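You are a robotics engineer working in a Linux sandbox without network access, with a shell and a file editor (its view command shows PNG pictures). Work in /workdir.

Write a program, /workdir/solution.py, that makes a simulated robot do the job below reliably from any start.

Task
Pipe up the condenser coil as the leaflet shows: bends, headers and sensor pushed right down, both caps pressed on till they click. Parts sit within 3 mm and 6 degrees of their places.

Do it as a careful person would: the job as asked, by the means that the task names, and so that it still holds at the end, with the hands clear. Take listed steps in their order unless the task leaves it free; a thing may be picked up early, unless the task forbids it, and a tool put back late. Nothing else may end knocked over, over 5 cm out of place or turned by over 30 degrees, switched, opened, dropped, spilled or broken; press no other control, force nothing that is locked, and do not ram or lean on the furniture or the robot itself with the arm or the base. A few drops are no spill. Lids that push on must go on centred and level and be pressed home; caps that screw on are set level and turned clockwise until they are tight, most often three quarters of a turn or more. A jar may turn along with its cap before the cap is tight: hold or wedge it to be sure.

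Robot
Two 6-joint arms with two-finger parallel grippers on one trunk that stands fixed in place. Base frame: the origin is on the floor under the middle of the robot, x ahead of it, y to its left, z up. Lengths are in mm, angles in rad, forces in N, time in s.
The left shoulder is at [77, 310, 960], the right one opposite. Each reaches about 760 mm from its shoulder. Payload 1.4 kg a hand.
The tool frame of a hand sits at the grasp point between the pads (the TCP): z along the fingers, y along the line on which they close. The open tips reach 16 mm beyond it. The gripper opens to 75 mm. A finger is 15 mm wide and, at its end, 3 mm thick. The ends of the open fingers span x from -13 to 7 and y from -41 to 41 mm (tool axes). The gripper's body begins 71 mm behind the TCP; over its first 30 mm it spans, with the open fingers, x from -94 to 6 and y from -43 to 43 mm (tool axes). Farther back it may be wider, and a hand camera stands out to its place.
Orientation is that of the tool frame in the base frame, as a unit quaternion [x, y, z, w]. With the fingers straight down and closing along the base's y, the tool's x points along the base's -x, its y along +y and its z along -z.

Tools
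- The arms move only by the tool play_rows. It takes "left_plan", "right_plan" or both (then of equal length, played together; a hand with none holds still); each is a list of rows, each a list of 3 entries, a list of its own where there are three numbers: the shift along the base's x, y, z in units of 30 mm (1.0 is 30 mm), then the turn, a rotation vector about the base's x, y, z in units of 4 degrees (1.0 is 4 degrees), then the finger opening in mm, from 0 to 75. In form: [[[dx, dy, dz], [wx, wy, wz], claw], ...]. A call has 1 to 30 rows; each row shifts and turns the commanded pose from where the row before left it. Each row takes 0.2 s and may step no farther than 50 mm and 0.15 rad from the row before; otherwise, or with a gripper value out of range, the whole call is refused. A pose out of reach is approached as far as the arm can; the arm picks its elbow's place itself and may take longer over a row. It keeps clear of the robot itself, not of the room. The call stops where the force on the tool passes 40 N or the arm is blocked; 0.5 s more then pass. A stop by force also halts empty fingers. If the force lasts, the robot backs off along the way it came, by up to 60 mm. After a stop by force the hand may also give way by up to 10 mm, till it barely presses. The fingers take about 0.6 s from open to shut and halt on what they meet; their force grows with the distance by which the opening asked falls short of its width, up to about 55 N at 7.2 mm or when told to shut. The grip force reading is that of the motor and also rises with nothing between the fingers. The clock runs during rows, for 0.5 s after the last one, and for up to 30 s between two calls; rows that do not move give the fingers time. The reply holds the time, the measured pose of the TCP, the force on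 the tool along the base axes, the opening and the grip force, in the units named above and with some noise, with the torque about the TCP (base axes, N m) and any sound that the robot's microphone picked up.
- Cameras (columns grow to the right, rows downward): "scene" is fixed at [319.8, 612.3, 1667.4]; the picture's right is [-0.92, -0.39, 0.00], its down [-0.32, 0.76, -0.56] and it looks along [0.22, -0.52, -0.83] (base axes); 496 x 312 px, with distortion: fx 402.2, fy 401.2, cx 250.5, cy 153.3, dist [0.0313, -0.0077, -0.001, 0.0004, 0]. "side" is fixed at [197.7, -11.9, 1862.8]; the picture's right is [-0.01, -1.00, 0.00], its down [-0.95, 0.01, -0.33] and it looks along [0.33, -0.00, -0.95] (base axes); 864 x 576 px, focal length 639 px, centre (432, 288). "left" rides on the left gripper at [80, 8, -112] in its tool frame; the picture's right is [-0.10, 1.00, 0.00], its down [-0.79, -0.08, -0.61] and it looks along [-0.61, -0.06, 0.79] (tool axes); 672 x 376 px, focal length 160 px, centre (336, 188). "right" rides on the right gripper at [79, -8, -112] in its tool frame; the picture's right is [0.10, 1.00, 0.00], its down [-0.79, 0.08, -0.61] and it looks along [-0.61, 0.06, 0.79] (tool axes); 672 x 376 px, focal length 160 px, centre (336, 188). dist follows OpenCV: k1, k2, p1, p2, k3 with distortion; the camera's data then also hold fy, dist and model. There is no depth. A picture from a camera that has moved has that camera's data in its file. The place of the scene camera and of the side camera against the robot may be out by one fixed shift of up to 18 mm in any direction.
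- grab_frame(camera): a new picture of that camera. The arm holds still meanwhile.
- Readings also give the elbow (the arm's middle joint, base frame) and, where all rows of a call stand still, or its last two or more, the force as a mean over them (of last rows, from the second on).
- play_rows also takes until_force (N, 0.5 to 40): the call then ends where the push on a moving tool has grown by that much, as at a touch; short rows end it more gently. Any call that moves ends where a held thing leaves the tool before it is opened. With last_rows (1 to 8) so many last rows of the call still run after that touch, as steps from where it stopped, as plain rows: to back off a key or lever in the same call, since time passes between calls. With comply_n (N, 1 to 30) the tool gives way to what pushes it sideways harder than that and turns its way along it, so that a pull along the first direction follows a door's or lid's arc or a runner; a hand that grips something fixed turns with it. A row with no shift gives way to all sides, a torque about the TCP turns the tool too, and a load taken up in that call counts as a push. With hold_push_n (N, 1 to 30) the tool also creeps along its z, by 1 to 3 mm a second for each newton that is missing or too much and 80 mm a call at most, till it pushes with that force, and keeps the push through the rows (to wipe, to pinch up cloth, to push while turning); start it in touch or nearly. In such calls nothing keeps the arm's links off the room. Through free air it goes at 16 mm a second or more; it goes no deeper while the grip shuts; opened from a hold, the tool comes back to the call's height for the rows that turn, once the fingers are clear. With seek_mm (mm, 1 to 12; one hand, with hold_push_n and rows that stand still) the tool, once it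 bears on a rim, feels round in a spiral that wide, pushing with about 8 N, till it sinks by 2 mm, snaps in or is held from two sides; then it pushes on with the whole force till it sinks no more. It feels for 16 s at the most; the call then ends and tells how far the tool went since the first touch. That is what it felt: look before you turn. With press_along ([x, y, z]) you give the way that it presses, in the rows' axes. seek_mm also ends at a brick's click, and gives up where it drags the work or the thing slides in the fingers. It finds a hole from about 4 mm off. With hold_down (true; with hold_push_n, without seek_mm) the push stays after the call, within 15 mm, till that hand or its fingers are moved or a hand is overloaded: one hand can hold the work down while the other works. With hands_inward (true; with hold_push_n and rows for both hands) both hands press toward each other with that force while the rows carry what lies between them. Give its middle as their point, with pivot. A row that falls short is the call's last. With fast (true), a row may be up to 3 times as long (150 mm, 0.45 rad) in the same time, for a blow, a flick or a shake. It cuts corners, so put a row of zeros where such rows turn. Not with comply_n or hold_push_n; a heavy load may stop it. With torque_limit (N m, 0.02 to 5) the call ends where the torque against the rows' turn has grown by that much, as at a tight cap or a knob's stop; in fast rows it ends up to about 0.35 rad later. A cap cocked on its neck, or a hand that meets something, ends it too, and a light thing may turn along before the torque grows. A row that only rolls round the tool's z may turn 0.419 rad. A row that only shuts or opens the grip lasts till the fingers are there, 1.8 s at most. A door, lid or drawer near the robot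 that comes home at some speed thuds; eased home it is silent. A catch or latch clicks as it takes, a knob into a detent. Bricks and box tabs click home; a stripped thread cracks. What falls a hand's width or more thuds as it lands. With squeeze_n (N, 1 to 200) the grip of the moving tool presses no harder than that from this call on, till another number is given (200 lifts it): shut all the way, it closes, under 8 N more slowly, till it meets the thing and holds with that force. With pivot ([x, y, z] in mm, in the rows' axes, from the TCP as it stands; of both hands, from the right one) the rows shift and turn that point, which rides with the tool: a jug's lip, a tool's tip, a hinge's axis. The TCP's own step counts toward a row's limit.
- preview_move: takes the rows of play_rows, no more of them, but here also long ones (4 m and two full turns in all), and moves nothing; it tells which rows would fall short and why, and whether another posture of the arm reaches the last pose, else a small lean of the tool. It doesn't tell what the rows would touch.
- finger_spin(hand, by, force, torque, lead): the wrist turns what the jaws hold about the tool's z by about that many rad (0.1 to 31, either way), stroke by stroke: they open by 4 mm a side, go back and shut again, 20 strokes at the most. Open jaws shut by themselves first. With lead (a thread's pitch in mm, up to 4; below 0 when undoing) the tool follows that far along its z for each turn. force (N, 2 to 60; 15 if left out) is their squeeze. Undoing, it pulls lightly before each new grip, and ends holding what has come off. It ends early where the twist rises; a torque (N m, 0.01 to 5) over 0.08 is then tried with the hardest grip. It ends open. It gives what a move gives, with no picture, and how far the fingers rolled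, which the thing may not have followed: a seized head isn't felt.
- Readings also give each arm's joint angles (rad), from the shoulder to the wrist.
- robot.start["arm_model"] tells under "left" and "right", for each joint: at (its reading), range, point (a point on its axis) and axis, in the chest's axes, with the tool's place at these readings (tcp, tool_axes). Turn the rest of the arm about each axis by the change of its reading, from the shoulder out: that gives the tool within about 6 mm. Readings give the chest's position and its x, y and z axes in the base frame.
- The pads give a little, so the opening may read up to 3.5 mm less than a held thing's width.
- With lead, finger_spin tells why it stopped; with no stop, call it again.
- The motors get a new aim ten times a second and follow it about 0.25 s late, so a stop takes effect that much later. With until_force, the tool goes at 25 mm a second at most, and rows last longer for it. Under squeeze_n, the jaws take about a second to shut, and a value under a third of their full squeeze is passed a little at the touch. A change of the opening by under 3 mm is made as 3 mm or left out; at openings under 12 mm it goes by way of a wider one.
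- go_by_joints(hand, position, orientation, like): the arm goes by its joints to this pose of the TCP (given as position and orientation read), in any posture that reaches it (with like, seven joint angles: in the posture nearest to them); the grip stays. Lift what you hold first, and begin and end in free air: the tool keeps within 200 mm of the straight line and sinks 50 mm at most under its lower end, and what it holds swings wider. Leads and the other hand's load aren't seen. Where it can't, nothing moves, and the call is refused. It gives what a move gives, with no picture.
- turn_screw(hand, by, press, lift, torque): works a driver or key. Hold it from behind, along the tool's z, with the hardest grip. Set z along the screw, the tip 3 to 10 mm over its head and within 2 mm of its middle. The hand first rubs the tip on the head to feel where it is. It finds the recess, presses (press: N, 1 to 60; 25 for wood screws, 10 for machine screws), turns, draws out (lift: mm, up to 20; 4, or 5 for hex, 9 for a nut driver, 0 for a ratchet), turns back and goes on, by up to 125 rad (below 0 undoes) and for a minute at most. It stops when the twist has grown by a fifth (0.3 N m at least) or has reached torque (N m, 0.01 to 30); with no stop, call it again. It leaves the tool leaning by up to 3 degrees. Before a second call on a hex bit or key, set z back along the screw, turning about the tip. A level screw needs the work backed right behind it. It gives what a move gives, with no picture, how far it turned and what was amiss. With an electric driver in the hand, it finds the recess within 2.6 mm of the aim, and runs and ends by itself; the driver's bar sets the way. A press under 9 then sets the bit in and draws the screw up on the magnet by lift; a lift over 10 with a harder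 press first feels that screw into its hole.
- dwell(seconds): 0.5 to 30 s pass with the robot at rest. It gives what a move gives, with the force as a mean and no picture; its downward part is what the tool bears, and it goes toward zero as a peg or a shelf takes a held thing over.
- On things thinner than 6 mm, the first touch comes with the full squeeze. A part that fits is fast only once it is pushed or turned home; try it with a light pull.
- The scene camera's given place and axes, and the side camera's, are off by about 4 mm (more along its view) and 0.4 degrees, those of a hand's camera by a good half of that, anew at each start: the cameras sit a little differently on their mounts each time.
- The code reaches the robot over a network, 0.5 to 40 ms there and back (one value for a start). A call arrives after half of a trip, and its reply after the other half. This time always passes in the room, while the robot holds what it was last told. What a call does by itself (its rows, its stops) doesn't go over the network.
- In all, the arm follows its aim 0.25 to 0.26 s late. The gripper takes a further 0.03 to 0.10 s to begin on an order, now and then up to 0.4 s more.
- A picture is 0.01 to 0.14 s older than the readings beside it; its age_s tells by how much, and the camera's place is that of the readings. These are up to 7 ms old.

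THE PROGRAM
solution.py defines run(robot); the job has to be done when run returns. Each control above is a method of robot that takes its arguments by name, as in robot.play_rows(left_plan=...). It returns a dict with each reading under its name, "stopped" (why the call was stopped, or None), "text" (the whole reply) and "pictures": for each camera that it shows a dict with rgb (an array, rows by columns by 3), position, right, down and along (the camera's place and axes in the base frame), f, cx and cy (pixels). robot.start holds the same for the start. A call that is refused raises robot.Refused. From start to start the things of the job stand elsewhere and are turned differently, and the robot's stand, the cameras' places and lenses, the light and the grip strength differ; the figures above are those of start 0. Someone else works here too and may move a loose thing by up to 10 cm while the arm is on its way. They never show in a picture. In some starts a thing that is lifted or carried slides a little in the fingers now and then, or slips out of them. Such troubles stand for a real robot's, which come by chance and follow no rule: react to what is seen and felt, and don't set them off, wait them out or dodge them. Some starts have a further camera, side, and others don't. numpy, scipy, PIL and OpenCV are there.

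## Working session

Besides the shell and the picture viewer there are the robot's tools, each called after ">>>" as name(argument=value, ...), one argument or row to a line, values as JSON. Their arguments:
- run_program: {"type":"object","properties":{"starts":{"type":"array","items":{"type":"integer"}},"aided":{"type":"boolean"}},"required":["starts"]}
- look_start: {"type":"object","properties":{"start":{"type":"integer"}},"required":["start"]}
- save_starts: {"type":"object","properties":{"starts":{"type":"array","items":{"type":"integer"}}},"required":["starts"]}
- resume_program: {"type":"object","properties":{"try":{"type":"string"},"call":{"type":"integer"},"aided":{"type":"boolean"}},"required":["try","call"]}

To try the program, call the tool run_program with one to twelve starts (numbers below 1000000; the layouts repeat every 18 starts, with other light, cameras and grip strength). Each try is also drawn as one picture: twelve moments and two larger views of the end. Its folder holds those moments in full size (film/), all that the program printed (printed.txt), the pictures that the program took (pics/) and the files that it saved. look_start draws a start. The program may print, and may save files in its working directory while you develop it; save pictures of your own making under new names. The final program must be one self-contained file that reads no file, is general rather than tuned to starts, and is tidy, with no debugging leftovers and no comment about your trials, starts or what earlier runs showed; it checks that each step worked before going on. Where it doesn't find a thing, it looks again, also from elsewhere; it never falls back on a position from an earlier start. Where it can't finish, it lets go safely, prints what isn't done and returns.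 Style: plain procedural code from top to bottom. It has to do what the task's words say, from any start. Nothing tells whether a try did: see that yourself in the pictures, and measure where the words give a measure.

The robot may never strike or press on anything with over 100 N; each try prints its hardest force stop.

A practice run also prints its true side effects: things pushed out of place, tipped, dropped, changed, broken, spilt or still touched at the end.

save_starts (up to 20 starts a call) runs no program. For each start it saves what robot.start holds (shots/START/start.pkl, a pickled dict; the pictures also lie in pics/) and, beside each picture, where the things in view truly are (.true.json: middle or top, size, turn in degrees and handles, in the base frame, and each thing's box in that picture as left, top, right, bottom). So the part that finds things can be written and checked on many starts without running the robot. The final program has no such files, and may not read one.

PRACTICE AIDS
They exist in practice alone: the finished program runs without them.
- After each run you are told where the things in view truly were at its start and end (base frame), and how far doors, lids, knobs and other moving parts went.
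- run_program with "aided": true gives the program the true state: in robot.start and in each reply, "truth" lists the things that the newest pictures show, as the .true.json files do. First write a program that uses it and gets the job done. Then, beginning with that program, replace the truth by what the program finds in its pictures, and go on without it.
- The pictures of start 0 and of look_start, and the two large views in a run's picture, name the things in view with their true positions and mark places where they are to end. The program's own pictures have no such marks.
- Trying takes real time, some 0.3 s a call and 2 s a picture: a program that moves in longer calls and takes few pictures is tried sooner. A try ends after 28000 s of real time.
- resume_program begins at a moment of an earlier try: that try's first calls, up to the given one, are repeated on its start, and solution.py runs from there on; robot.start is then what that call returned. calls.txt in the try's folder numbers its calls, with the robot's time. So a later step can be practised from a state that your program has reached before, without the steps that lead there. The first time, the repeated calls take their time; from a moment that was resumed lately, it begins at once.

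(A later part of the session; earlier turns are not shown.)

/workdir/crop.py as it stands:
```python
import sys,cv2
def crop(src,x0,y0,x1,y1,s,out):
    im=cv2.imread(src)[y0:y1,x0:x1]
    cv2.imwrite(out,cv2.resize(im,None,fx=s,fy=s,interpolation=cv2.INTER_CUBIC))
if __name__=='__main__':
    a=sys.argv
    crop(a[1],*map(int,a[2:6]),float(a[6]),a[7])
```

View /workdir/v/a.png

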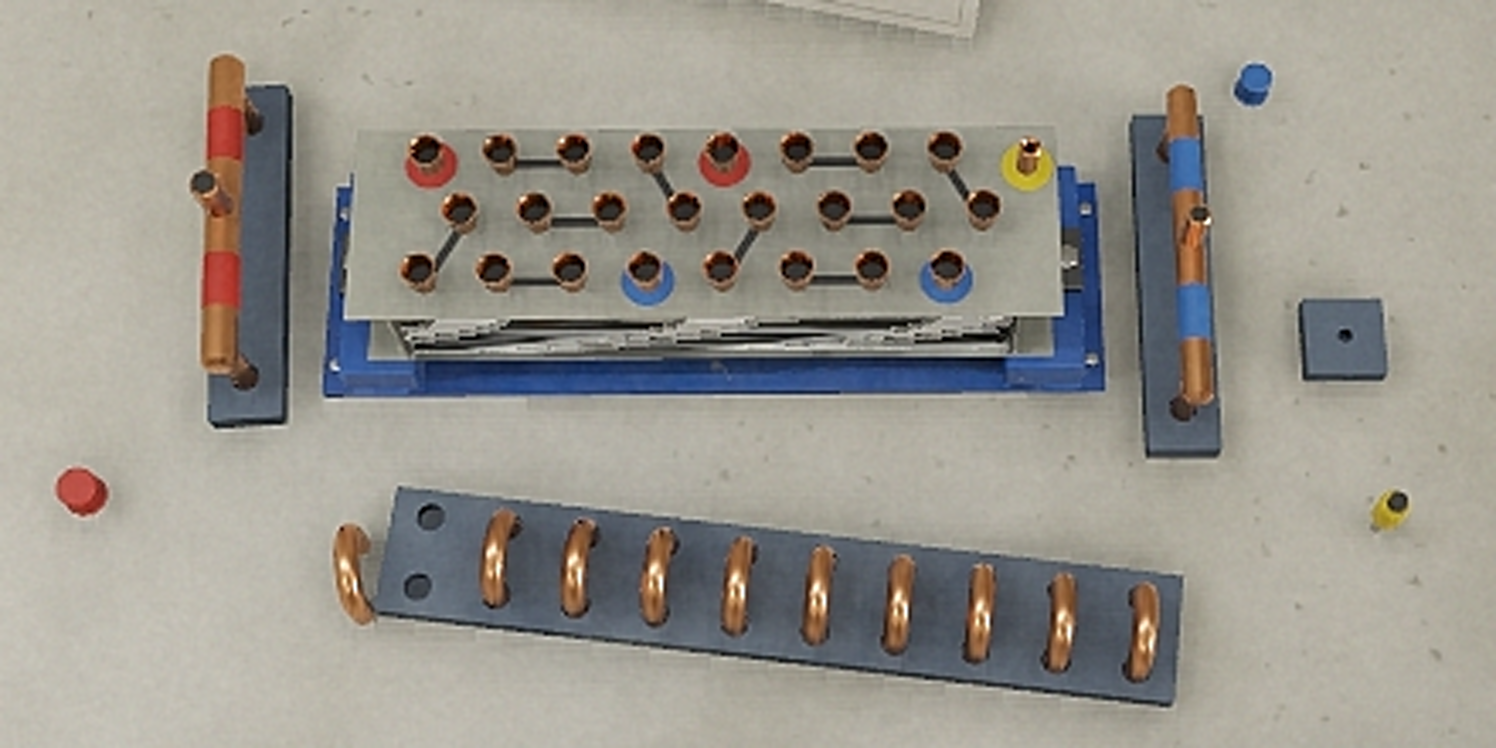

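View /workdir/v/b.png

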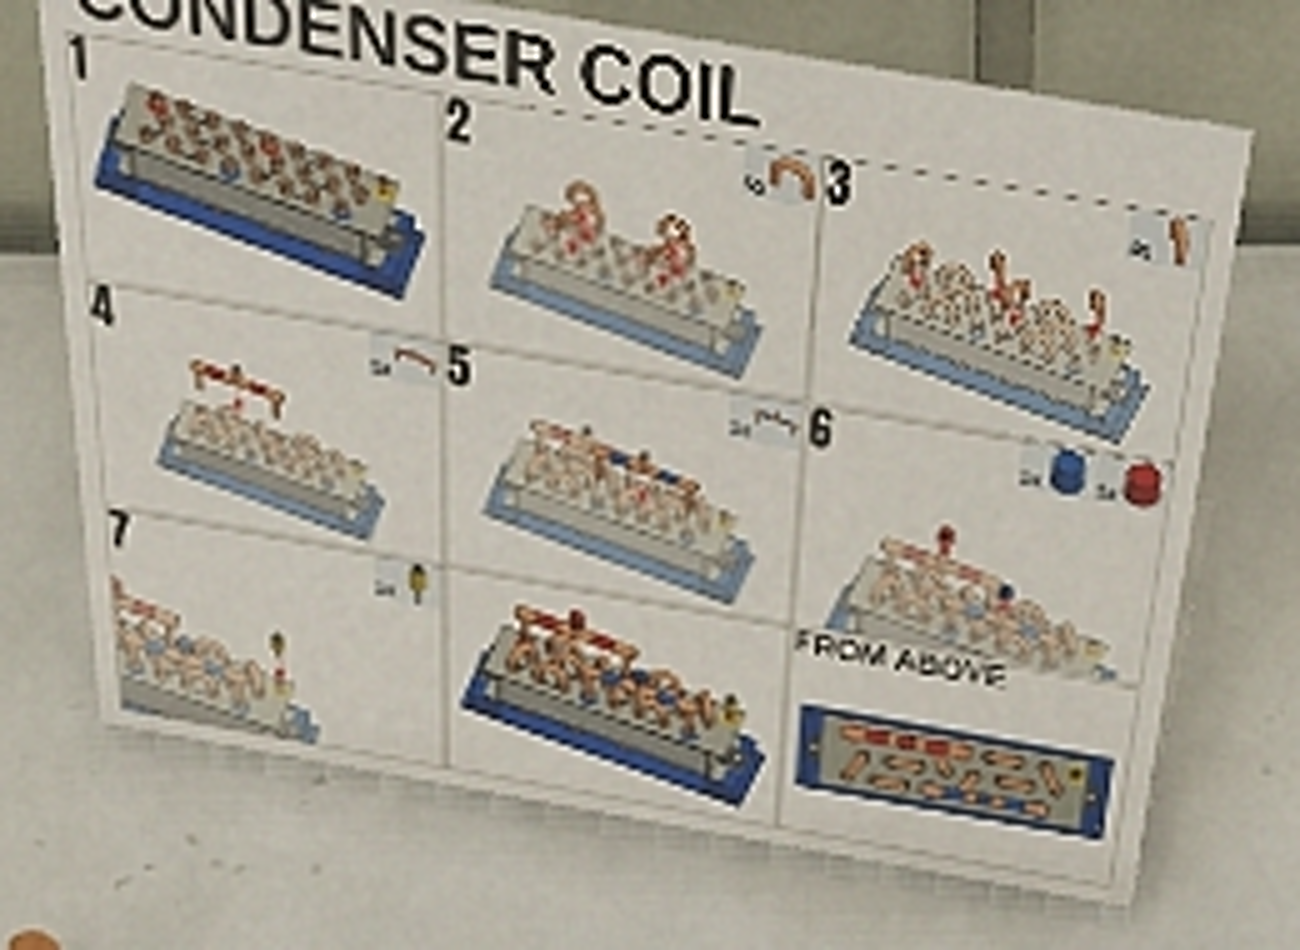

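View /workdir/v/m0.png

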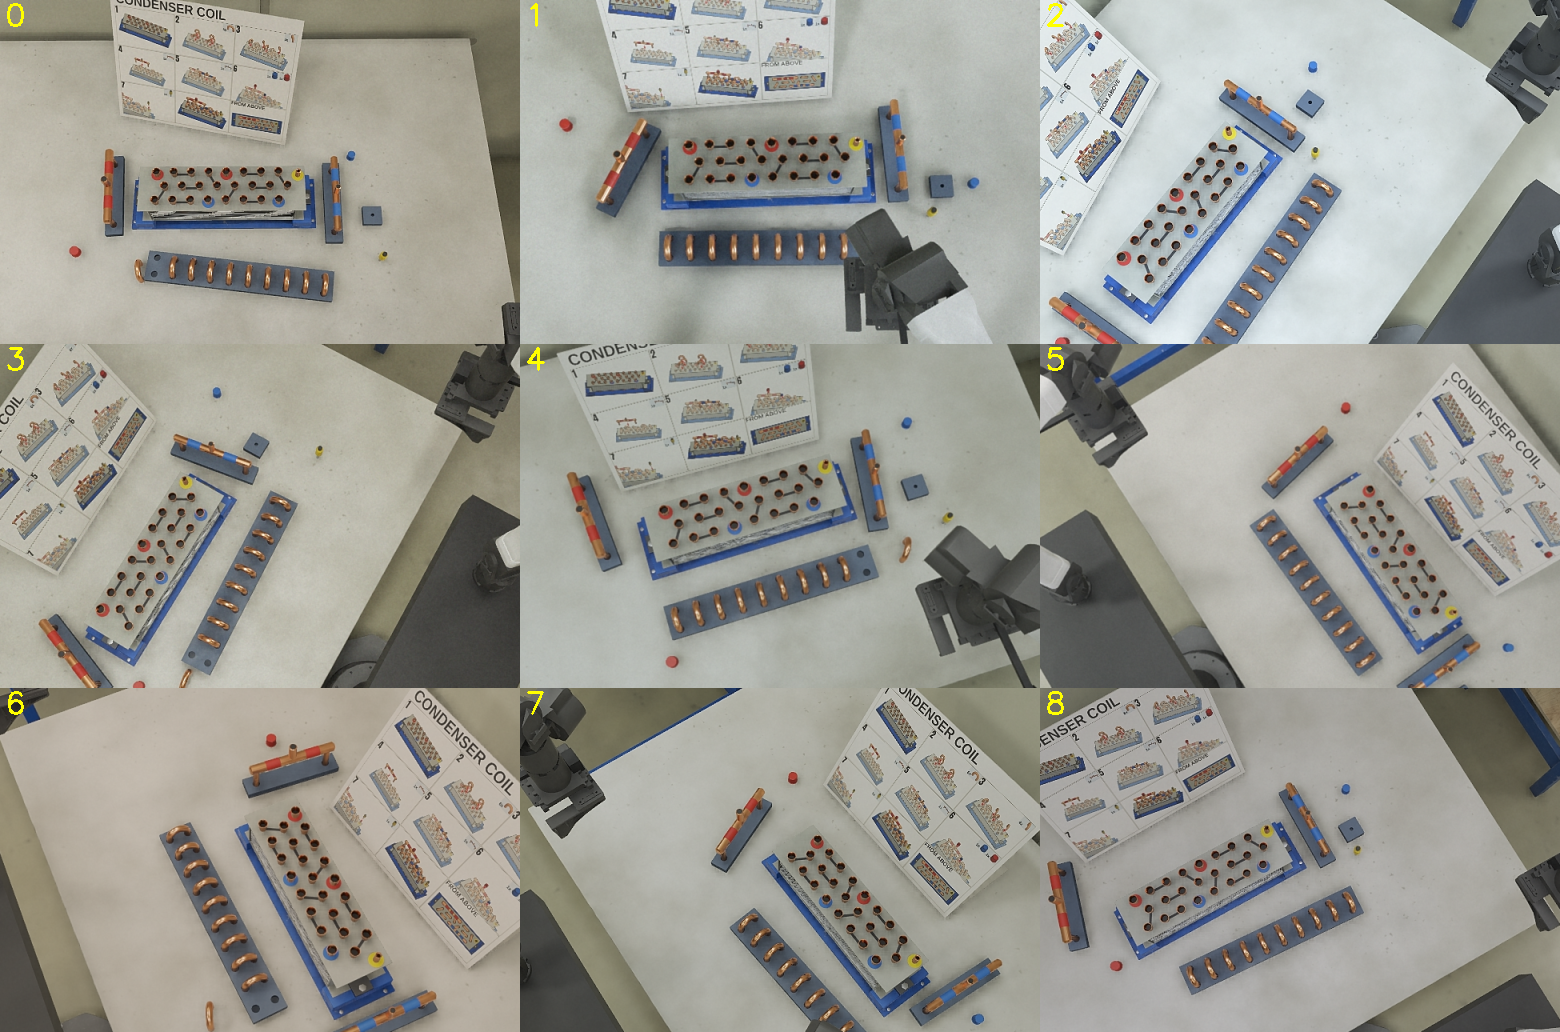

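View /workdir/v/m1.png

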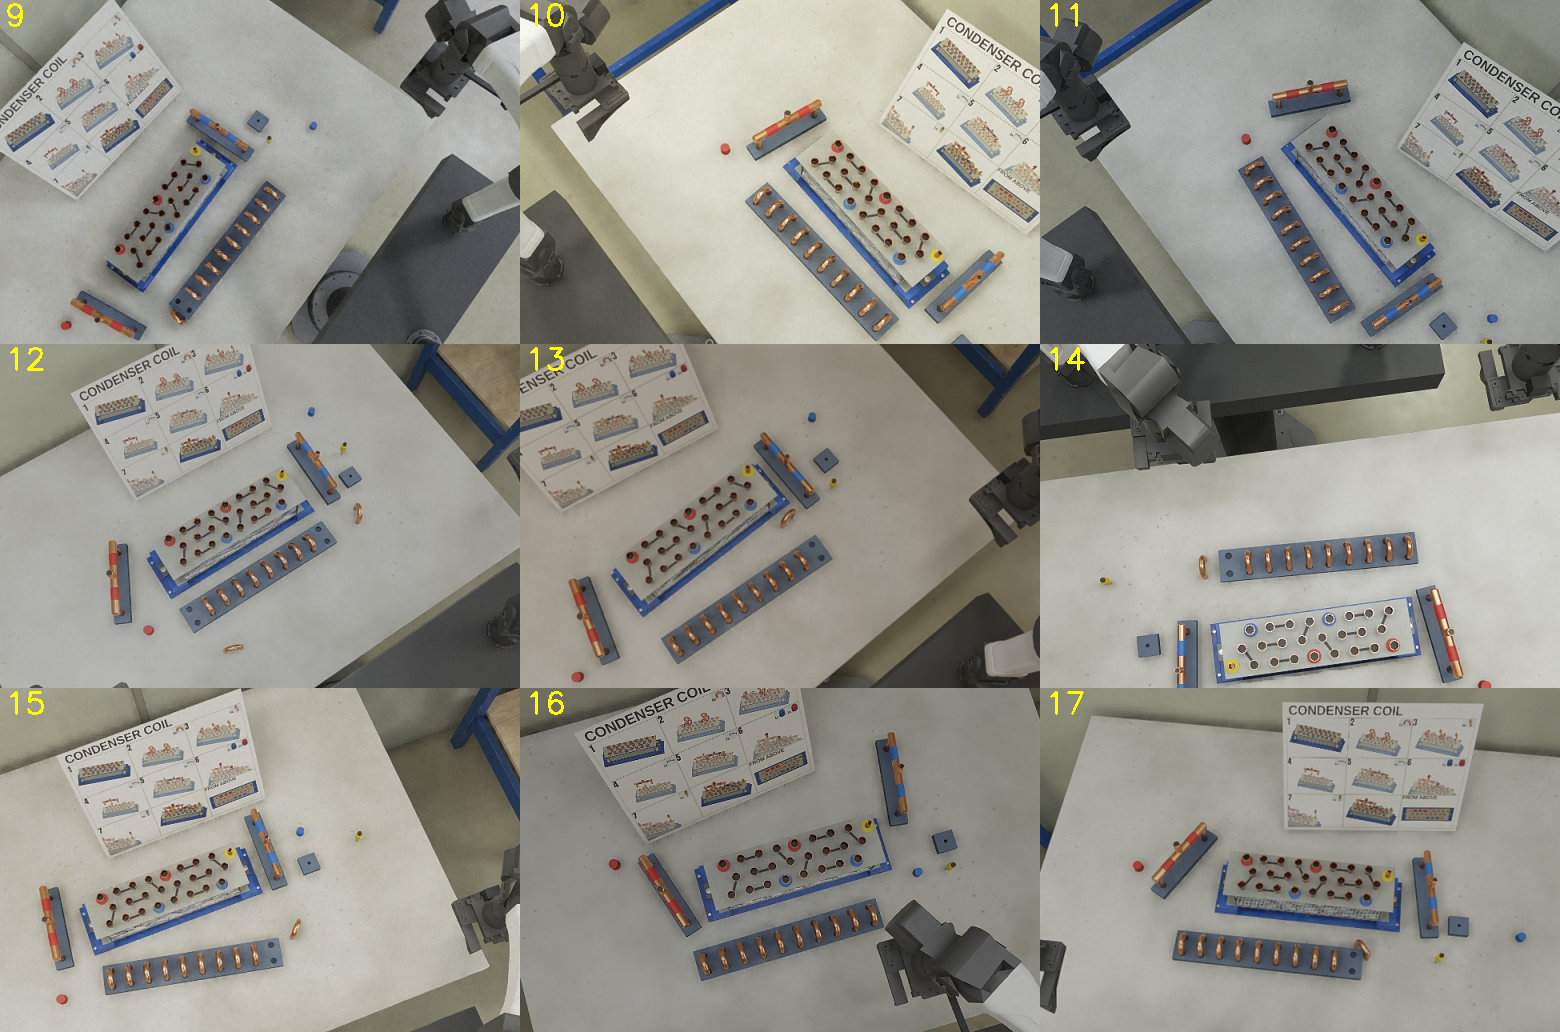

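```bash
cd /workdir; python3 - <<'E'
import cv2,numpy as np,json,pickle,glob
for i in range(18):
    d=pickle.load(open(f'shots/{i}/start.pkl','rb'))
    T={}
    for f in glob.glob(f'shots/{i}/pics/*.true.json'):
        for t in json.load(open(f))['things']:
            T[(t['name'],tuple(t['centre']))]=t
    print('==',i,'L',d['left_position'],'R',d['right_position'],'chest',d['chest position'])
    for c in ('scene','side'):
        p=d['pictures'][c]; print('  ',c,p['position'],p['along'],p['f'],p['rgb'].shape,p.get('dist'))
    b=[t for t in T.values() if 'bend' in t['name']]
    b.sort(key=lambda t:t['centre'][1])
    rack=[t for t in b if t['foot_top_z'][0]>min(x['foot_top_z'][0] for x in T.values())+2]
    print('   rack',len(rack),rack[0]['centre'],rack[-1]['centre'],rack[0]['yaw'])
    for t in T.values():
        if t in rack: continue
        print('  ',t['name'][:14],t['centre'],t['yaw'],t['tilt'],t['foot_top_z'] if 'red' in t['name'] else '', t['size'] if t['tilt'] else '')
ims=[]
for i in range(18):
    im=cv2.imread(f'shots/{i}/pics/000_scene.png')
    im=cv2.resize(im,(496,312),interpolation=cv2.INTER_AREA)
    cv2.putText(im,str(i),(5,25),0,1,(0,255,255),2)
    ims.append(im)
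for k in range(2):
    cv2.imwrite(f'v/m{k}.png',np.vstack([np.hstack(ims[k*9+r*3:k*9+r*3+3]) for r in range(3)]))
E
```

```text
== 0 L [270.7, 450.8, 1008.0] R [253.7, -474.3, 1007.4] chest [-0.0, -0.1, 960.0]
   scene [ 319.8  612.3 1667.4] [ 0.2186 -0.5168 -0.8277] 402.2 (312, 496, 3) [ 0.0313 -0.0077 -0.001   0.0004  0.    ]
   side [ 197.7  -11.9 1862.8] [ 0.3258 -0.0019 -0.9454] 639.1 (576, 864, 3) None
   rack 9 [455.0, -174.0, 766.0] [496.0, 159.0, 766.0] -7.0
   copper coil be [491.0, 237.0, 761.0] -173.0 0  
   inlet header [676.0, 309.0, 793.0] 4.0 0  
   outlet header [655.0, -204.0, 793.0] 0.0 0  
   yellow coil se [515.0, -306.0, 767.0] -168.0 0  
   red header cap [538.0, 388.0, 749.0] -148.0 0 [740.0, 758.0] 
   blue header ca [776.0, -257.0, 749.0] -102.0 0  
== 1 L [281.6, 436.5, 1006.9] R [289.3, -164.2, 1009.2] chest [-0.0, -0.1, 960.0]
   scene [ 315.8 -735.  1533.5] [ 0.1433  0.6834 -0.7159] 354.6 (312, 496, 3) [ 0.0313 -0.0077 -0.001   0.0004  0.    ]
   side [ 254.9   -7.  1883.8] [ 0.1958 -0.0073 -0.9806] 737.1 (576, 864, 3) None
   rack 9 [454.0, -141.0, 766.0] [464.0, 195.0, 766.0] -2.0
   copper coil be [422.0, -255.0, 761.0] 59.0 0  
   inlet header [629.0, 277.0, 793.0] -27.0 0  
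   outlet header [643.0, -254.0, 793.0] 2.0 0  
   yellow coil se [513.0, -315.0, 767.0] -144.0 0  
   red header cap [726.0, 407.0, 749.0] 99.0 0 [740.0, 758.0] 
   blue header ca [575.0, -410.0, 749.0] 81.0 0  
   bend holder bl [458.0, 6.0, 747.0] -92.0 0  
== 2 L [279.7, 441.3, 1007.9] R [246.1, -480.9, 1008.4] chest [0.0, 0.2, 960.1]
   scene [ 539.5 -789.7 1566.3] [ 0.0063  0.6839 -0.7296] 362.4 (312, 496, 3) [ 0.0313 -0.0077 -0.001   0.0004  0.    ]
   side [ 321.4  100.6 1902.6] [ 0.1358 -0.1807 -0.9741] 735.6 (576, 864, 3) None
   rack 10 [486.0, -206.0, 766.0] [467.0, 172.0, 766.0] 3.0
   inlet header [666.0, 281.0, 793.0] 3.0 0  
   outlet header [682.0, -258.0, 793.0] 0.0 0  
   yellow coil se [540.0, -254.0, 767.0] -176.0 0  
   red header cap [705.0, 344.0, 749.0] -115.0 0 [740.0, 758.0] 
   blue header ca [666.0, -418.0, 749.0] 157.0 0  
== 3 L [290.2, 423.5, 1007.7] R [230.0, -497.2, 1007.3] chest [-0.0, -0.1, 959.9]
   scene [ 139.8 -442.3 1758.2] [ 0.3641  0.375  -0.8525] 420.5 (312, 496, 3) [ 0.0313 -0.0077 -0.001   0.0004  0.    ]
   side [ 362.    93.3 1915.6] [ 0.0936 -0.1607 -0.9826] 686.6 (576, 864, 3) None
   rack 9 [502.0, -248.0, 766.0] [482.0, 87.0, 766.0] 3.0
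   copper coil be [482.0, 182.0, 761.0] 100.0 0  
   inlet header [708.0, 255.0, 793.0] -20.0 0  
   outlet header [683.0, -265.0, 793.0] 9.0 0  
   yellow coil se [486.0, -394.0, 767.0] -92.0 0  
   red header cap [561.0, 242.0, 749.0] -120.0 0 [740.0, 758.0] 
   blue header ca [765.0, -412.0, 749.0] -10.0 0  
== 4 L [254.6, 467.9, 1006.2] R [305.2, -144.2, 1013.6] chest [-0.0, 0.0, 959.9]
   scene [ 716.   791.7 1486.5] [-0.2329 -0.6866 -0.6887] 349.8 (312, 496, 3) [ 0.0313 -0.0077 -0.001   0.0004  0.    ]
   side [ 322.6  140.6 1825.7] [ 0.18   -0.0565 -0.982 ] 698.9 (576, 864, 3) None
   rack 9 [501.0, -51.0, 766.0] [501.0, 285.0, 766.0] 0.0
   copper coil be [503.0, -181.0, 761.0] -30.0 0  
   inlet header [740.0, 392.0, 793.0] 6.0 0  
   outlet header [656.0, -160.0, 793.0] -8.0 0  
   yellow coil se [535.0, -276.0, 767.0] -15.0 0  
   red header cap [428.0, 318.0, 749.0] -30.0 0 [740.0, 758.0] 
   blue header ca [757.0, -277.0, 749.0] -136.0 0  
   bend holder bl [501.0, 96.0, 747.0] -90.0 0  
== 5 L [270.9, 456.3, 1008.4] R [258.5, -471.9, 1007.9] chest [0.2, 0.0, 960.0]
   scene [  81.8  458.3 1670.8] [ 0.4165 -0.4798 -0.7722] 420.5 (312, 496, 3) [ 0.0313 -0.0077 -0.001   0.0004  0.    ]
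   side [ 374.3  -35.2 1899.1] [ 0.0734  0.1115 -0.9911] 639.7 (576, 864, 3) None
   rack 10 [487.0, -156.0, 766.0] [471.0, 221.0, 766.0] 2.0
   inlet header [611.0, 305.0, 793.0] 12.0 0  
   outlet header [614.0, -259.0, 793.0] 2.0 0  
   yellow coil se [456.0, -242.0, 767.0] 98.0 0  
   red header cap [782.0, 357.0, 749.0] 95.0 0 [740.0, 758.0] 
   blue header ca [770.0, -311.0, 749.0] -45.0 0  
== 6 L [265.8, 456.8, 1007.1] R [253.5, -463.0, 1031.9] chest [0.1, -0.1, 960.1]
   scene [ 243.1  494.9 1714. ] [ 0.2694 -0.4949 -0.8262] 420.5 (312, 496, 3) [ 0.0313 -0.0077 -0.001   0.0004  0.    ]
   side [ 364.6 -359.9 1818.3] [ 0.1623  0.343  -0.9252] 767.4 (576, 864, 3) None
   rack 9 [493.0, -96.0, 766.0] [485.0, 240.0, 766.0] 1.0
   copper coil be [397.0, -116.0, 761.0] 67.0 0  
   inlet header [752.0, 279.0, 793.0] -6.0 0  
   outlet header [665.0, -255.0, 793.0] -1.0 0  
   yellow coil se [475.0, -292.0, 767.0] -11.0 0  
   red header cap [754.0, 376.0, 749.0] 63.0 0 [740.0, 758.0] 
   blue header ca [671.0, -309.0, 749.0] -77.0 0  
== 7 L [280.3, 434.5, 1006.1] R [279.8, -181.2, 1009.8] chest [-0.1, 0.1, 960.0]
   scene [ 301.7  595.7 1647.7] [ 0.2569 -0.5467 -0.7969] 410.2 (312, 496, 3) [ 0.0313 -0.0077 -0.001   0.0004  0.    ]
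   side [ 305.4 -179.  1807.8] [ 0.202   0.2786 -0.9389] 658.1 (576, 864, 3) None
   rack 10 [514.0, -221.0, 766.0] [483.0, 156.0, 766.0] 5.0
   inlet header [599.0, 346.0, 793.0] 24.0 0  
   outlet header [742.0, -208.0, 793.0] -4.0 0  
   yellow coil se [555.0, -335.0, 767.0] 177.0 0  
   red header cap [780.0, 398.0, 749.0] -163.0 0 [740.0, 758.0] 
   blue header ca [741.0, -276.0, 749.0] -52.0 0  
   bend holder bl [499.0, -32.0, 747.0] -85.0 0  
== 8 L [277.2, 443.9, 1009.0] R [246.5, -480.4, 1007.3] chest [-0.0, -0.3, 959.9]
   scene [  249.1 -1050.7  1727.6] [ 0.214   0.7544 -0.6206] 420.5 (312, 496, 3) [ 0.0313 -0.0077 -0.001   0.0004  0.    ]
   side [ 369.3   -3.7 1917.5] [ 0.1232 -0.0693 -0.99  ] 661.6 (576, 864, 3) None
   rack 10 [475.0, -204.0, 766.0] [500.0, 173.0, 766.0] -4.0
   inlet header [774.0, 341.0, 793.0] -15.0 0  
   outlet header [677.0, -211.0, 793.0] -1.0 0  
   yellow coil se [567.0, -277.0, 767.0] 10.0 0  
   red header cap [605.0, 312.0, 749.0] 125.0 0 [740.0, 758.0] 
   blue header ca [710.0, -333.0, 749.0] -111.0 0  
== 9 L [250.5, 479.8, 1008.9] R [275.4, -446.3, 1006.7] chest [0.1, 0.0, 960.0]
   scene [ 522.2  868.  1481.6] [ 0.0246 -0.7252 -0.6881] 340.8 (312, 496, 3) [ 0.0313 -0.0077 -0.001   0.0004  0.    ]
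   side [ 398.1   70.3 1925.8] [ 0.0477 -0.0655 -0.9967] 548.9 (576, 864, 3) None
   rack 9 [471.0, -103.0, 766.0] [483.0, 233.0, 766.0] -2.0
   copper coil be [477.0, 308.0, 761.0] 167.0 0  
   inlet header [626.0, 411.0, 793.0] 8.0 0  
   outlet header [679.0, -152.0, 793.0] 1.0 0  
   yellow coil se [562.0, -215.0, 767.0] 166.0 0  
   red header cap [704.0, 501.0, 749.0] 134.0 0 [740.0, 758.0] 
   blue header ca [490.0, -324.0, 749.0] -6.0 0  
== 10 L [277.5, 441.3, 1005.5] R [245.0, -481.7, 1007.3] chest [-0.1, 0.1, 959.9]
   scene [ 472.9 -892.1 1418.7] [ 0.119   0.8266 -0.55  ] 412.2 (312, 496, 3) [ 0.0313 -0.0077 -0.001   0.0004  0.    ]
   side [ 267.2 -185.3 1881.2] [ 0.1867  0.2298 -0.9552] 665.5 (576, 864, 3) None
   rack 10 [525.0, -197.0, 766.0] [506.0, 180.0, 766.0] 3.0
   inlet header [655.0, 273.0, 793.0] -7.0 0  
   outlet header [718.0, -252.0, 793.0] 2.0 0  
   yellow coil se [458.0, -277.0, 767.0] 98.0 0  
   red header cap [516.0, 331.0, 749.0] 67.0 0 [740.0, 758.0] 
   blue header ca [562.0, -337.0, 749.0] 71.0 0  
== 11 L [249.7, 477.3, 1008.1] R [274.5, -447.1, 1006.8] chest [-0.0, -0.0, 960.0]
   scene [ 433.8 -793.  1496.2] [ 0.1688  0.7683 -0.6175] 396.8 (312, 496, 3) [ 0.0313 -0.0077 -0.001   0.0004  0.    ]
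   side [ 345.9  -79.7 1906.3] [ 0.1292  0.1649 -0.9778] 635.4 (576, 864, 3) None
   rack 10 [461.0, -69.0, 766.0] [509.0, 306.0, 766.0] -7.0
   inlet header [724.0, 366.0, 793.0] -26.0 0  
   outlet header [579.0, -152.0, 793.0] -4.0 0  
   yellow coil se [666.0, -325.0, 767.0] 164.0 0  
   red header cap [542.0, 383.0, 749.0] -41.0 0 [740.0, 758.0] 
   blue header ca [718.0, -301.0, 749.0] -24.0 0  
== 12 L [273.0, 447.5, 1006.6] R [250.7, -476.8, 1007.7] chest [-0.0, -0.0, 960.0]
   scene [ 117.8 -609.6 1595.9] [ 0.306   0.5513 -0.7762] 307.5 (312, 496, 3) [ 0.0313 -0.0077 -0.001   0.0004  0.    ]
   side [ 218.9  202.9 1830.7] [ 0.2299 -0.1498 -0.9616] 571.2 (576, 864, 3) None
   rack 8 [475.0, -97.0, 766.0] [475.0, 197.0, 766.0] 0.0
   copper coil be [357.0, 200.0, 761.0] -110.0 0  
   copper coil be [475.0, -248.0, 761.0] -28.0 0  
   inlet header [644.0, 346.0, 793.0] -26.0 0  
   outlet header [637.0, -224.0, 793.0] -2.0 0  
   yellow coil se [640.0, -319.0, 767.0] 88.0 0  
   red header cap [506.0, 346.0, 749.0] 167.0 0 [740.0, 758.0] 
   blue header ca [787.0, -323.0, 749.0] 49.0 0  
== 13 L [287.6, 423.4, 1008.2] R [230.5, -497.2, 1010.8] chest [-0.1, -0.0, 960.0]
   scene [ 234.4 -593.6 1704.5] [ 0.2797  0.5171 -0.8089] 420.5 (312, 496, 3) [ 0.0313 -0.0077 -0.001   0.0004  0.    ]
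   side [ 301.     9.5 1909.3] [ 0.1383 -0.1129 -0.9839] 648.9 (576, 864, 3) None
   rack 9 [467.0, -193.0, 766.0] [493.0, 142.0, 766.0] -4.0
   copper coil be [565.0, -234.0, 761.0] -78.0 0  
   inlet header [654.0, 249.0, 793.0] -15.0 0  
   outlet header [656.0, -303.0, 793.0] 0.0 0  
   yellow coil se [560.0, -363.0, 767.0] 70.0 0  
   red header cap [577.0, 352.0, 749.0] 148.0 0 [740.0, 758.0] 
   blue header ca [725.0, -440.0, 749.0] 108.0 0  
== 14 L [249.6, 479.6, 1008.0] R [262.7, -79.3, 1009.6] chest [-0.0, 0.0, 960.1]
   scene [ 283.9  574.9 1704.6] [ 0.2564 -0.492  -0.832 ] 420.5 (312, 496, 3) [ 0.0313 -0.0077 -0.001   0.0004  0.    ]
   side [ 669.6   57.4 1870.8] [-0.1438  0.0197 -0.9894] 671.3 (576, 864, 3) None
   rack 9 [477.0, -16.0, 766.0] [491.0, 319.0, 766.0] -2.0
   copper coil be [472.0, -112.0, 761.0] 176.0 0  
   inlet header [678.0, 357.0, 793.0] 7.0 0  
   outlet header [679.0, -170.0, 793.0] -6.0 0  
   yellow coil se [477.0, -313.0, 767.0] -86.0 0  
   red header cap [797.0, 432.0, 749.0] 105.0 0 [740.0, 758.0] 
   blue header ca [786.0, -268.0, 749.0] -160.0 0  
   bend holder bl [483.0, 131.0, 747.0] -92.0 0  
== 15 L [259.9, 468.2, 1007.9] R [266.3, -457.7, 1007.2] chest [0.0, -0.0, 960.0]
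   scene [ 264.4  700.9 1570.2] [ 0.2651 -0.6041 -0.7515] 386.8 (312, 496, 3) [ 0.0313 -0.0077 -0.001   0.0004  0.    ]
   side [ 192.5   57.1 2223.5] [ 0.2195 -0.0856 -0.9719] 791.3 (576, 864, 3) None
   rack 9 [454.0, -38.0, 766.0] [523.0, 290.0, 766.0] -12.0
   copper coil be [478.0, -153.0, 761.0] 136.0 0  
   inlet header [688.0, 376.0, 793.0] -6.0 0  
   outlet header [690.0, -159.0, 793.0] -1.0 0  
   yellow coil se [635.0, -380.0, 767.0] -5.0 0  
   red header cap [522.0, 416.0, 749.0] 66.0 0 [740.0, 758.0] 
   blue header ca [706.0, -257.0, 749.0] 103.0 0  
== 16 L [268.5, 454.5, 1007.4] R [307.8, -126.6, 1009.4] chest [-0.0, -0.1, 959.9]
   scene [ 351.7 -575.5 1573.3] [ 0.1921  0.5837 -0.7889] 361.9 (312, 496, 3) [ 0.0313 -0.0077 -0.001   0.0004  0.    ]
   side [ 419.6   78.  1848.6] [ 0.0846 -0.0247 -0.9961] 622.5 (576, 864, 3) None
   rack 10 [457.0, -135.0, 766.0] [456.0, 243.0, 766.0] 0.0
   inlet header [626.0, 281.0, 793.0] 18.0 0  
   outlet header [735.0, -272.0, 793.0] -8.0 0  
   yellow coil se [511.0, -331.0, 767.0] -14.0 0  
   red header cap [727.0, 382.0, 749.0] -55.0 0 [740.0, 758.0] 
   blue header ca [521.0, -266.0, 749.0] 9.0 0  
   bend holder bl [457.0, 54.0, 747.0] -90.0 0  
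== 17 L [247.7, 483.5, 1007.5] R [275.8, -440.8, 1004.8] chest [-0.2, 0.1, 960.2]
   scene [ 418.7 -723.7 1562.8] [ 0.1104  0.6573 -0.7455] 314.5 (312, 496, 3) [ 0.0313 -0.0077 -0.001   0.0004  0.    ]
   side [1.3550e+02 1.2000e+00 1.8408e+03] [ 0.3529  0.0421 -0.9347] 639.3 (576, 864, 3) None
   rack 9 [455.0, -21.0, 766.0] [454.0, 315.0, 766.0] 0.0
   copper coil be [488.0, -82.0, 761.0] -140.0 0  
   inlet header [659.0, 355.0, 793.0] -29.0 0  
   outlet header [635.0, -218.0, 793.0] 7.0 0  
   yellow coil se [482.0, -248.0, 767.0] 65.0 0  
   red header cap [637.0, 464.0, 749.0] -9.0 0 [740.0, 758.0] 
   blue header ca [560.0, -435.0, 749.0] -165.0 0  
   sensor holder  [570.0, -295.0, 747.0] -90.0 0  
```

View /workdir/v/m0.png

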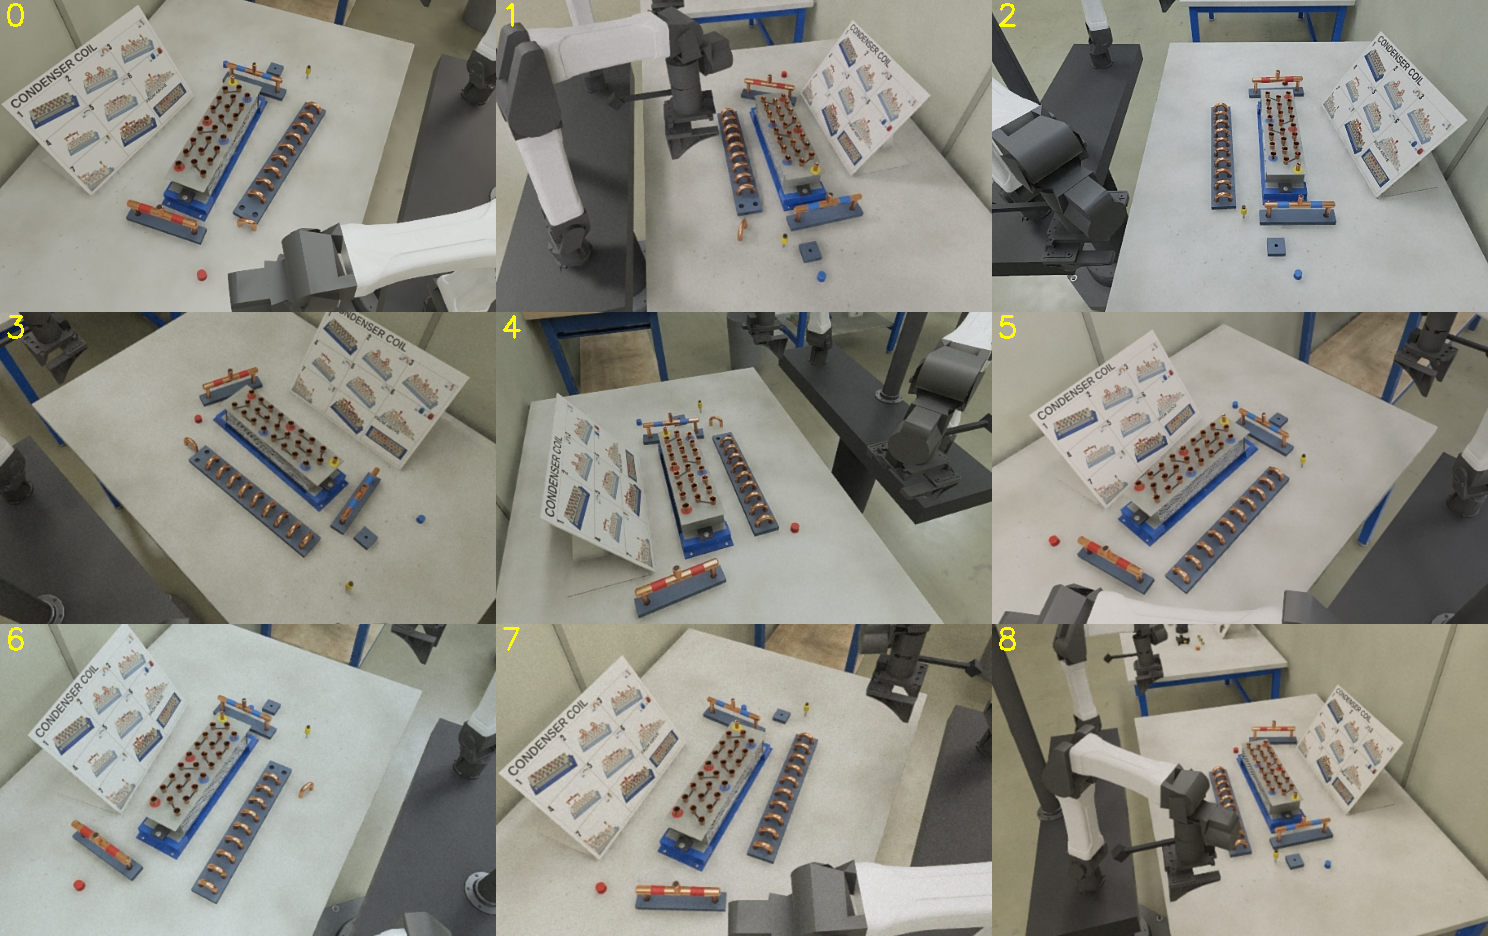

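>>> look_start(
  start=14,
)

```text
time: 0.0
left_position: [249.6, 479.6, 1008.0]
left_orientation: [-0.002, 1.0, 0.006, 0.0]
left_contact_force: [0.2, 0.0, -0.4]
left_torque: [0.0, 0.02, 0.0]
left_width: 75.0
left_finger_force: 0.1
left_joint angles: [-0.649, 0.084, 0.0, 1.628, 1.422, 1.581, -0.648]
left_elbow: [93.1, 324.9, 1223.1]
right_position: [262.7, -79.3, 1009.6]
right_orientation: [-0.002, 1.0, 0.003, 0.005]
right_contact_force: [-1.0, 0.1, 0.3]
right_torque: [0.01, 0.0, -0.02]
right_width: 75.0
right_finger_force: 0.1
right_joint angles: [0.731, 0.223, 0.0, 1.457, 1.45, 1.573, 0.728]
right_elbow: [118.0, -248.1, 1216.9]
chest position: [-0.0, 0.0, 960.1]
chest axes: [[1.0, 0.0, 0.0], [0.0, 1.0, 0.0], [0.0, 0.0, 1.0]]
pictures: runs/002_start14/pics/000_scene.png, runs/002_start14/pics/000_right.png, runs/002_start14/pics/000_left.png, runs/002_start14/pics/000_side.png
```

```bash
cd /workdir; ls -R runs | head -30; python3 crop.py shots/14/pics/000_side.png 150 200 720 480 2.7 v/a.png; python3 crop.py shots/4/pics/000_scene.png 120 80 320 312 5 v/b.png; grep -h -o '"name": "[^"]*"' shots/*/pics/*.true.json | sort | uniq -c; grep -h -o '{"name": "[^"]*holder[^}]*}' shots/*/pics/*.true.json | head -20 | cut -c1-200 | sort -u -k2,4
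```

```text
runs:
002_start14

runs/002_start14:
pics

runs/002_start14/pics:
000_left.json
000_left.png
000_right.json
000_right.png
000_scene.json
000_scene.png
000_side.json
000_side.png
     20 "name": "bend holder block"
     72 "name": "blue header cap"
    720 "name": "copper coil bend"
     72 "name": "inlet header"
     72 "name": "outlet header"
     72 "name": "red header cap"
      4 "name": "sensor holder block"
     72 "name": "yellow coil sensor"
{"name": "bend holder block", "centre": [458.0, 6.0, 747.0], "size": [420.0, 68.0, 15.0], "yaw": -92.0, "tilt": 0, "foot_top_z": [740.0, 755.0], "box": [107, 175, 267, 208]}
{"name": "sensor holder block", "centre": [570.0, -295.0, 747.0], "size": [44.0, 44.0, 15.0], "yaw": -90.0, "tilt": 0, "foot_top_z": [740.0, 755.0], "box": [109, 225, 131, 237]}
```

View /workdir/v/a.png

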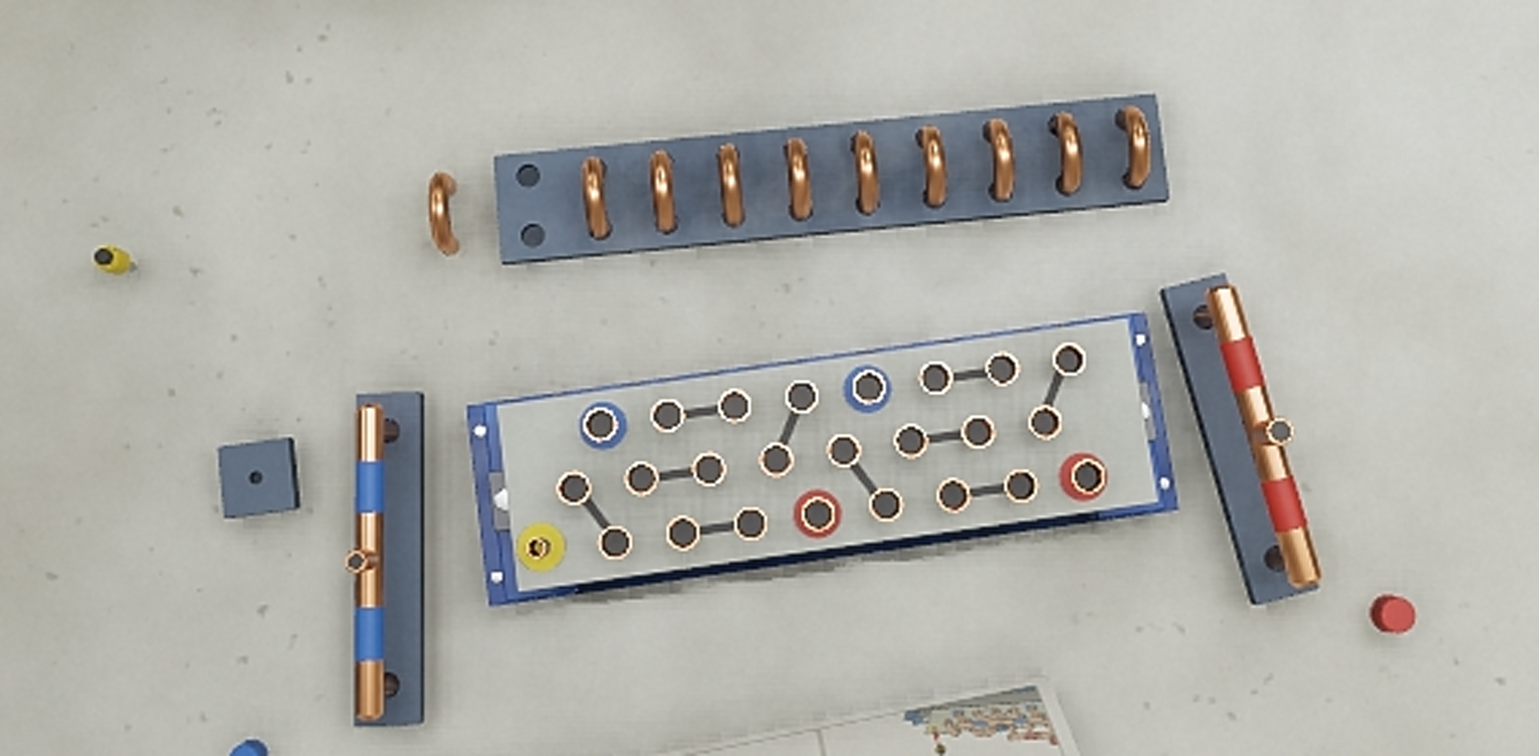

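```bash
cd /workdir; cat > dev0.py <<'E'
import cv2,numpy as np,pickle,json,glob
from scipy.optimize import least_squares
def load(i): return pickle.load(open(f'shots/{i}/start.pkl','rb'))
def proj(p,X):
    X=np.asarray(X,float)-p['position']
    z=X@p['along']; x=X@p['right']/z; y=X@p['down']/z
    if p.get('dist') is not None:
        k1,k2,p1,p2,k3=p['dist']; r=x*x+y*y; g=1+k1*r+k2*r*r+k3*r**3
        x,y=x*g+2*p1*x*y+p2*(r+2*x*x), y*g+p1*(r+2*y*y)+2*p2*x*y
    return np.stack([p['cx']+p['f']*x,p['cy']+p.get('fy',p['f'])*y],-1)
def ortho(p,z,x0=330,x1=860,y0=-520,y1=560,s=1.0):
    xs=np.arange(x1,x0,-s); ys=np.arange(y1,y0,-s)
    X,Y=np.meshgrid(xs,ys,indexing='ij')
    uv=proj(p,np.stack([X,Y,np.full_like(X,z)],-1)).astype(np.float32)-0.5
    return cv2.remap(p['rgb'],uv[...,0],uv[...,1],cv2.INTER_CUBIC),xs,ys
def mouths(P=38.1):
    R=P*np.sqrt(3)/2
    return np.array([[(1-r)*R, (3.75-c-(0.5 if r==1 else 0))*P] for r in range(3) for c in range(8)])
def truth(i):
    T={}
    for f in glob.glob(f'shots/{i}/pics/*.true.json'):
        for t in json.load(open(f))['things']:
            T[(t['name'],tuple(t['centre']))]=t
    return list(T.values())
E
python3 - <<'E'
from dev0 import *
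from scipy.ndimage import map_coordinates
M=mouths()
out={}
for i in range(18):
    d=load(i); res=[]
    p=d['pictures']['side']
    im,xs,ys=ortho(p,820,s=2)
    g=im.astype(np.float32).max(2)
    dg=cv2.GaussianBlur(g,(0,0),6)-cv2.GaussianBlur(g,(0,0),1.5)
    best=(-1,)
    for yaw in np.radians(np.arange(-20,20,1)):
        c,s=np.cos(yaw),np.sin(yaw); m=M@np.array([[c,s],[-s,c]])
        K=np.zeros((81,181),np.float32)
        for a,b in m: K[int(round(40-a/2)),int(round(90-b/2))]=1
        r=cv2.filter2D(np.clip(dg,-20,40),-1,K); k=np.unravel_index(r.argmax(),r.shape)
        if r[k]>best[0]: best=(r[k],xs[k[0]],ys[k[1]],yaw)
    q=[]
    for cam in('side','scene'):
        p=d['pictures'][cam]; g=p['rgb'].astype(np.float32).max(2)
        q.append((p,cv2.GaussianBlur(g,(0,0),6)-cv2.GaussianBlur(g,(0,0),1.5 if cam=='side' else 1.2)))
    from scipy.optimize import minimize
    def cost(v,k):
        c,s=np.cos(v[2]/100),np.sin(v[2]/100); m=M@np.array([[c,s],[-s,c]])+v[:2]
        uv=proj(q[k][0],np.c_[m,np.full(24,v[3])])-.5
        return -map_coordinates(q[k][1],uv[:,::-1].T,order=3).sum()
    r=minimize(cost,[best[1],best[2],best[3]*100,820],args=(0,),method='Powell')
    print(i,np.round(r.x[:2],1),'yaw',round(np.degrees(r.x[2]/100),1),'z',round(r.x[3],1),round(r.fun/24))
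    out[i]=[r.x[0],r.x[1],r.x[2]/100,r.x[3]]
json.dump(out,open('coil0.json','w'))
E
```

```text
0 [651.6  62.3] yaw -0.0 z 851.5 -72
1 [5.924e+02 1.000e-01] yaw -0.1 z 853.7 -74
2 [663.2  -6. ] yaw -0.1 z 856.3 -84
3 [665.1 -10.9] yaw -0.1 z 845.6 -70
4 [646.6 104.5] yaw 0.0 z 850.6 -65
5 [647.8   8.3] yaw -0.1 z 849.6 -67
6 [654.8  21. ] yaw 0.2 z 849.9 -71
7 [646.8  52.6] yaw 0.2 z 853.7 -66
8 [669.6  52. ] yaw -0.1 z 856.5 -64
9 [664.5  94.7] yaw -0.1 z 853.8 -71
10 [660. -11.] yaw 0.4 z 850.6 -82
11 [654.5  88.1] yaw 0.3 z 854.4 -63
12 [602.6  30.8] yaw -0.2 z 853.4 -71
13 [639.9 -41.5] yaw -0.2 z 860.2 -61
14 [645.   97.8] yaw -0.1 z 862.2 -62
15 [644.5 104.3] yaw -0.1 z 855.7 -76
16 [609.6 -13.6] yaw -0.3 z 861.7 -52
17 [606.1  30.4] yaw 0.4 z 849.5 -65
```

```bash
cd /workdir; cat > kin0.py <<'E'
import numpy as np
from scipy.spatial.transform import Rotation as Rot
def fk_model(m,q,chest=np.array([0,0,960.])):
    R=np.eye(3); t=np.zeros(3)
    for a,pt,q0,qq in zip(m['axis'],m['point'],m['at'],q):
        a=np.array(a); 
        if not a.any(): continue
        r=Rot.from_rotvec(a/np.linalg.norm(a)*(qq-q0)).as_matrix(); pt=np.array(pt)
        t=t+R@(pt-r@pt); R=R@r
    return R@np.array(m['tcp'])+t+chest, R@np.array(m['tool_axes']).T
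E
python3 - <<'E'
from dev0 import *
from kin0 import *
np.set_printoptions(precision=3,suppress=True,linewidth=160)
for i in (0,1,14):
  d=load(i)
  for h in ('left','right'):
    m=d['arm_model'][h]
    # zero config
    q=[0,0,0,0.24,0,np.pi/2,0]
    R=np.eye(3); t=np.zeros(3); P=[];A=[]
    for a,pt,q0,qq in zip(m['axis'],m['point'],m['at'],q):
        a=np.array(a); 
        if not a.any(): continue
        pt=np.array(pt);P.append(R@pt+t);A.append(R@a)
        r=Rot.from_rotvec(a/np.linalg.norm(a)*(qq-q0)).as_matrix()
        t=t+R@(pt-r@pt); R=R@r
    print(i,h,np.array(P).round(1).tolist(),np.array(A).round(3).tolist(),fk_model(m,q)[0],fk_model(m,q)[1].round(3).tolist())
E
```

```text
0 left [[60.0, 300.0, -40.9], [80.0, 299.9, 0.0], [80.0, 300.0, 264.0], [79.9, 300.0, 516.2], [59.0, 300.0, 597.4], [105.8, 300.0, 622.3]] [[0.0, 0.0, -1.0], [0.0, 1.0, 0.0], [0.0, 1.0, -0.0], [0.0, 1.0, -0.0], [-0.971, 0.0, 0.238], [-0.238, -0.0, -0.971]] [ 179.718  300.021 1699.147] [[0.971, 0.0, 0.238], [-0.0, 1.0, 0.0], [-0.238, -0.0, 0.971]]
0 right [[60.0, -300.0, -40.9], [80.0, -300.0, 0.0], [80.0, -300.0, 264.0], [80.1, -300.0, 516.2], [59.3, -300.0, 597.4], [106.0, -300.0, 622.3]] [[0.0, 0.0, 1.0], [-0.0, 1.0, 0.0], [-0.0, 1.0, 0.0], [-0.0, 1.0, -0.0], [0.971, 0.0, -0.238], [0.238, -0.0, 0.971]] [ 179.89  -300.011 1699.159] [[0.971, -0.0, 0.238], [0.0, 1.0, -0.0], [-0.238, 0.0, 0.971]]
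1 left [[60.0, 300.0, -40.9], [79.9, 300.0, 0.0], [80.0, 300.0, 264.0], [80.0, 300.0, 516.2], [59.2, 300.0, 597.5], [105.9, 300.0, 622.4]] [[0.0, 0.0, -1.0], [-0.0, 1.0, 0.0], [-0.0, 1.0, -0.0], [-0.0, 1.0, -0.0], [-0.971, -0.0, 0.238], [-0.238, -0.0, -0.971]] [ 179.861  299.973 1699.187] [[0.971, -0.0, 0.238], [0.0, 1.0, 0.0], [-0.238, 0.0, 0.971]]
1 right [[60.0, -300.0, -40.9], [79.9, -300.0, 0.0], [80.0, -299.9, 264.0], [80.0, -299.9, 516.2], [59.2, -300.0, 597.5], [106.0, -300.0, 622.4]] [[0.0, 0.0, 1.0], [-0.0, 1.0, 0.0], [-0.0, 1.0, 0.0], [-0.0, 1.0, 0.0], [0.971, 0.0, -0.238], [0.238, 0.0, 0.971]] [ 179.881 -299.938 1699.225] [[0.971, -0.0, 0.238], [0.0, 1.0, 0.0], [-0.238, -0.0, 0.971]]
14 left [[60.0, 300.0, -40.9], [80.0, 300.0, -0.0], [80.0, 299.9, 264.0], [80.0, 300.0, 516.2], [59.2, 300.0, 597.5], [105.9, 300.0, 622.3]] [[0.0, 0.0, -1.0], [0.0, 1.0, 0.0], [0.0, 1.0, 0.0], [0.0, 1.0, 0.0], [-0.971, 0.0, 0.238], [-0.238, -0.0, -0.971]] [ 179.788  300.024 1699.145] [[0.971, -0.0, 0.238], [0.0, 1.0, 0.0], [-0.238, -0.0, 0.971]]
14 right [[60.0, -300.0, -40.9], [80.0, -300.0, 0.0], [80.1, -300.0, 264.0], [80.0, -300.0, 516.2], [59.3, -300.0, 597.5], [105.9, -300.0, 622.4]] [[0.0, 0.0, 1.0], [0.0, 1.0, 0.0], [0.0, 1.0, -0.0], [0.0, 1.0, 0.0], [0.971, -0.0, -0.238], [0.238, -0.0, 0.971]] [ 179.898 -300.04  1699.247] [[0.971, 0.0, 0.238], [-0.0, 1.0, -0.0], [-0.238, 0.0, 0.971]]
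```

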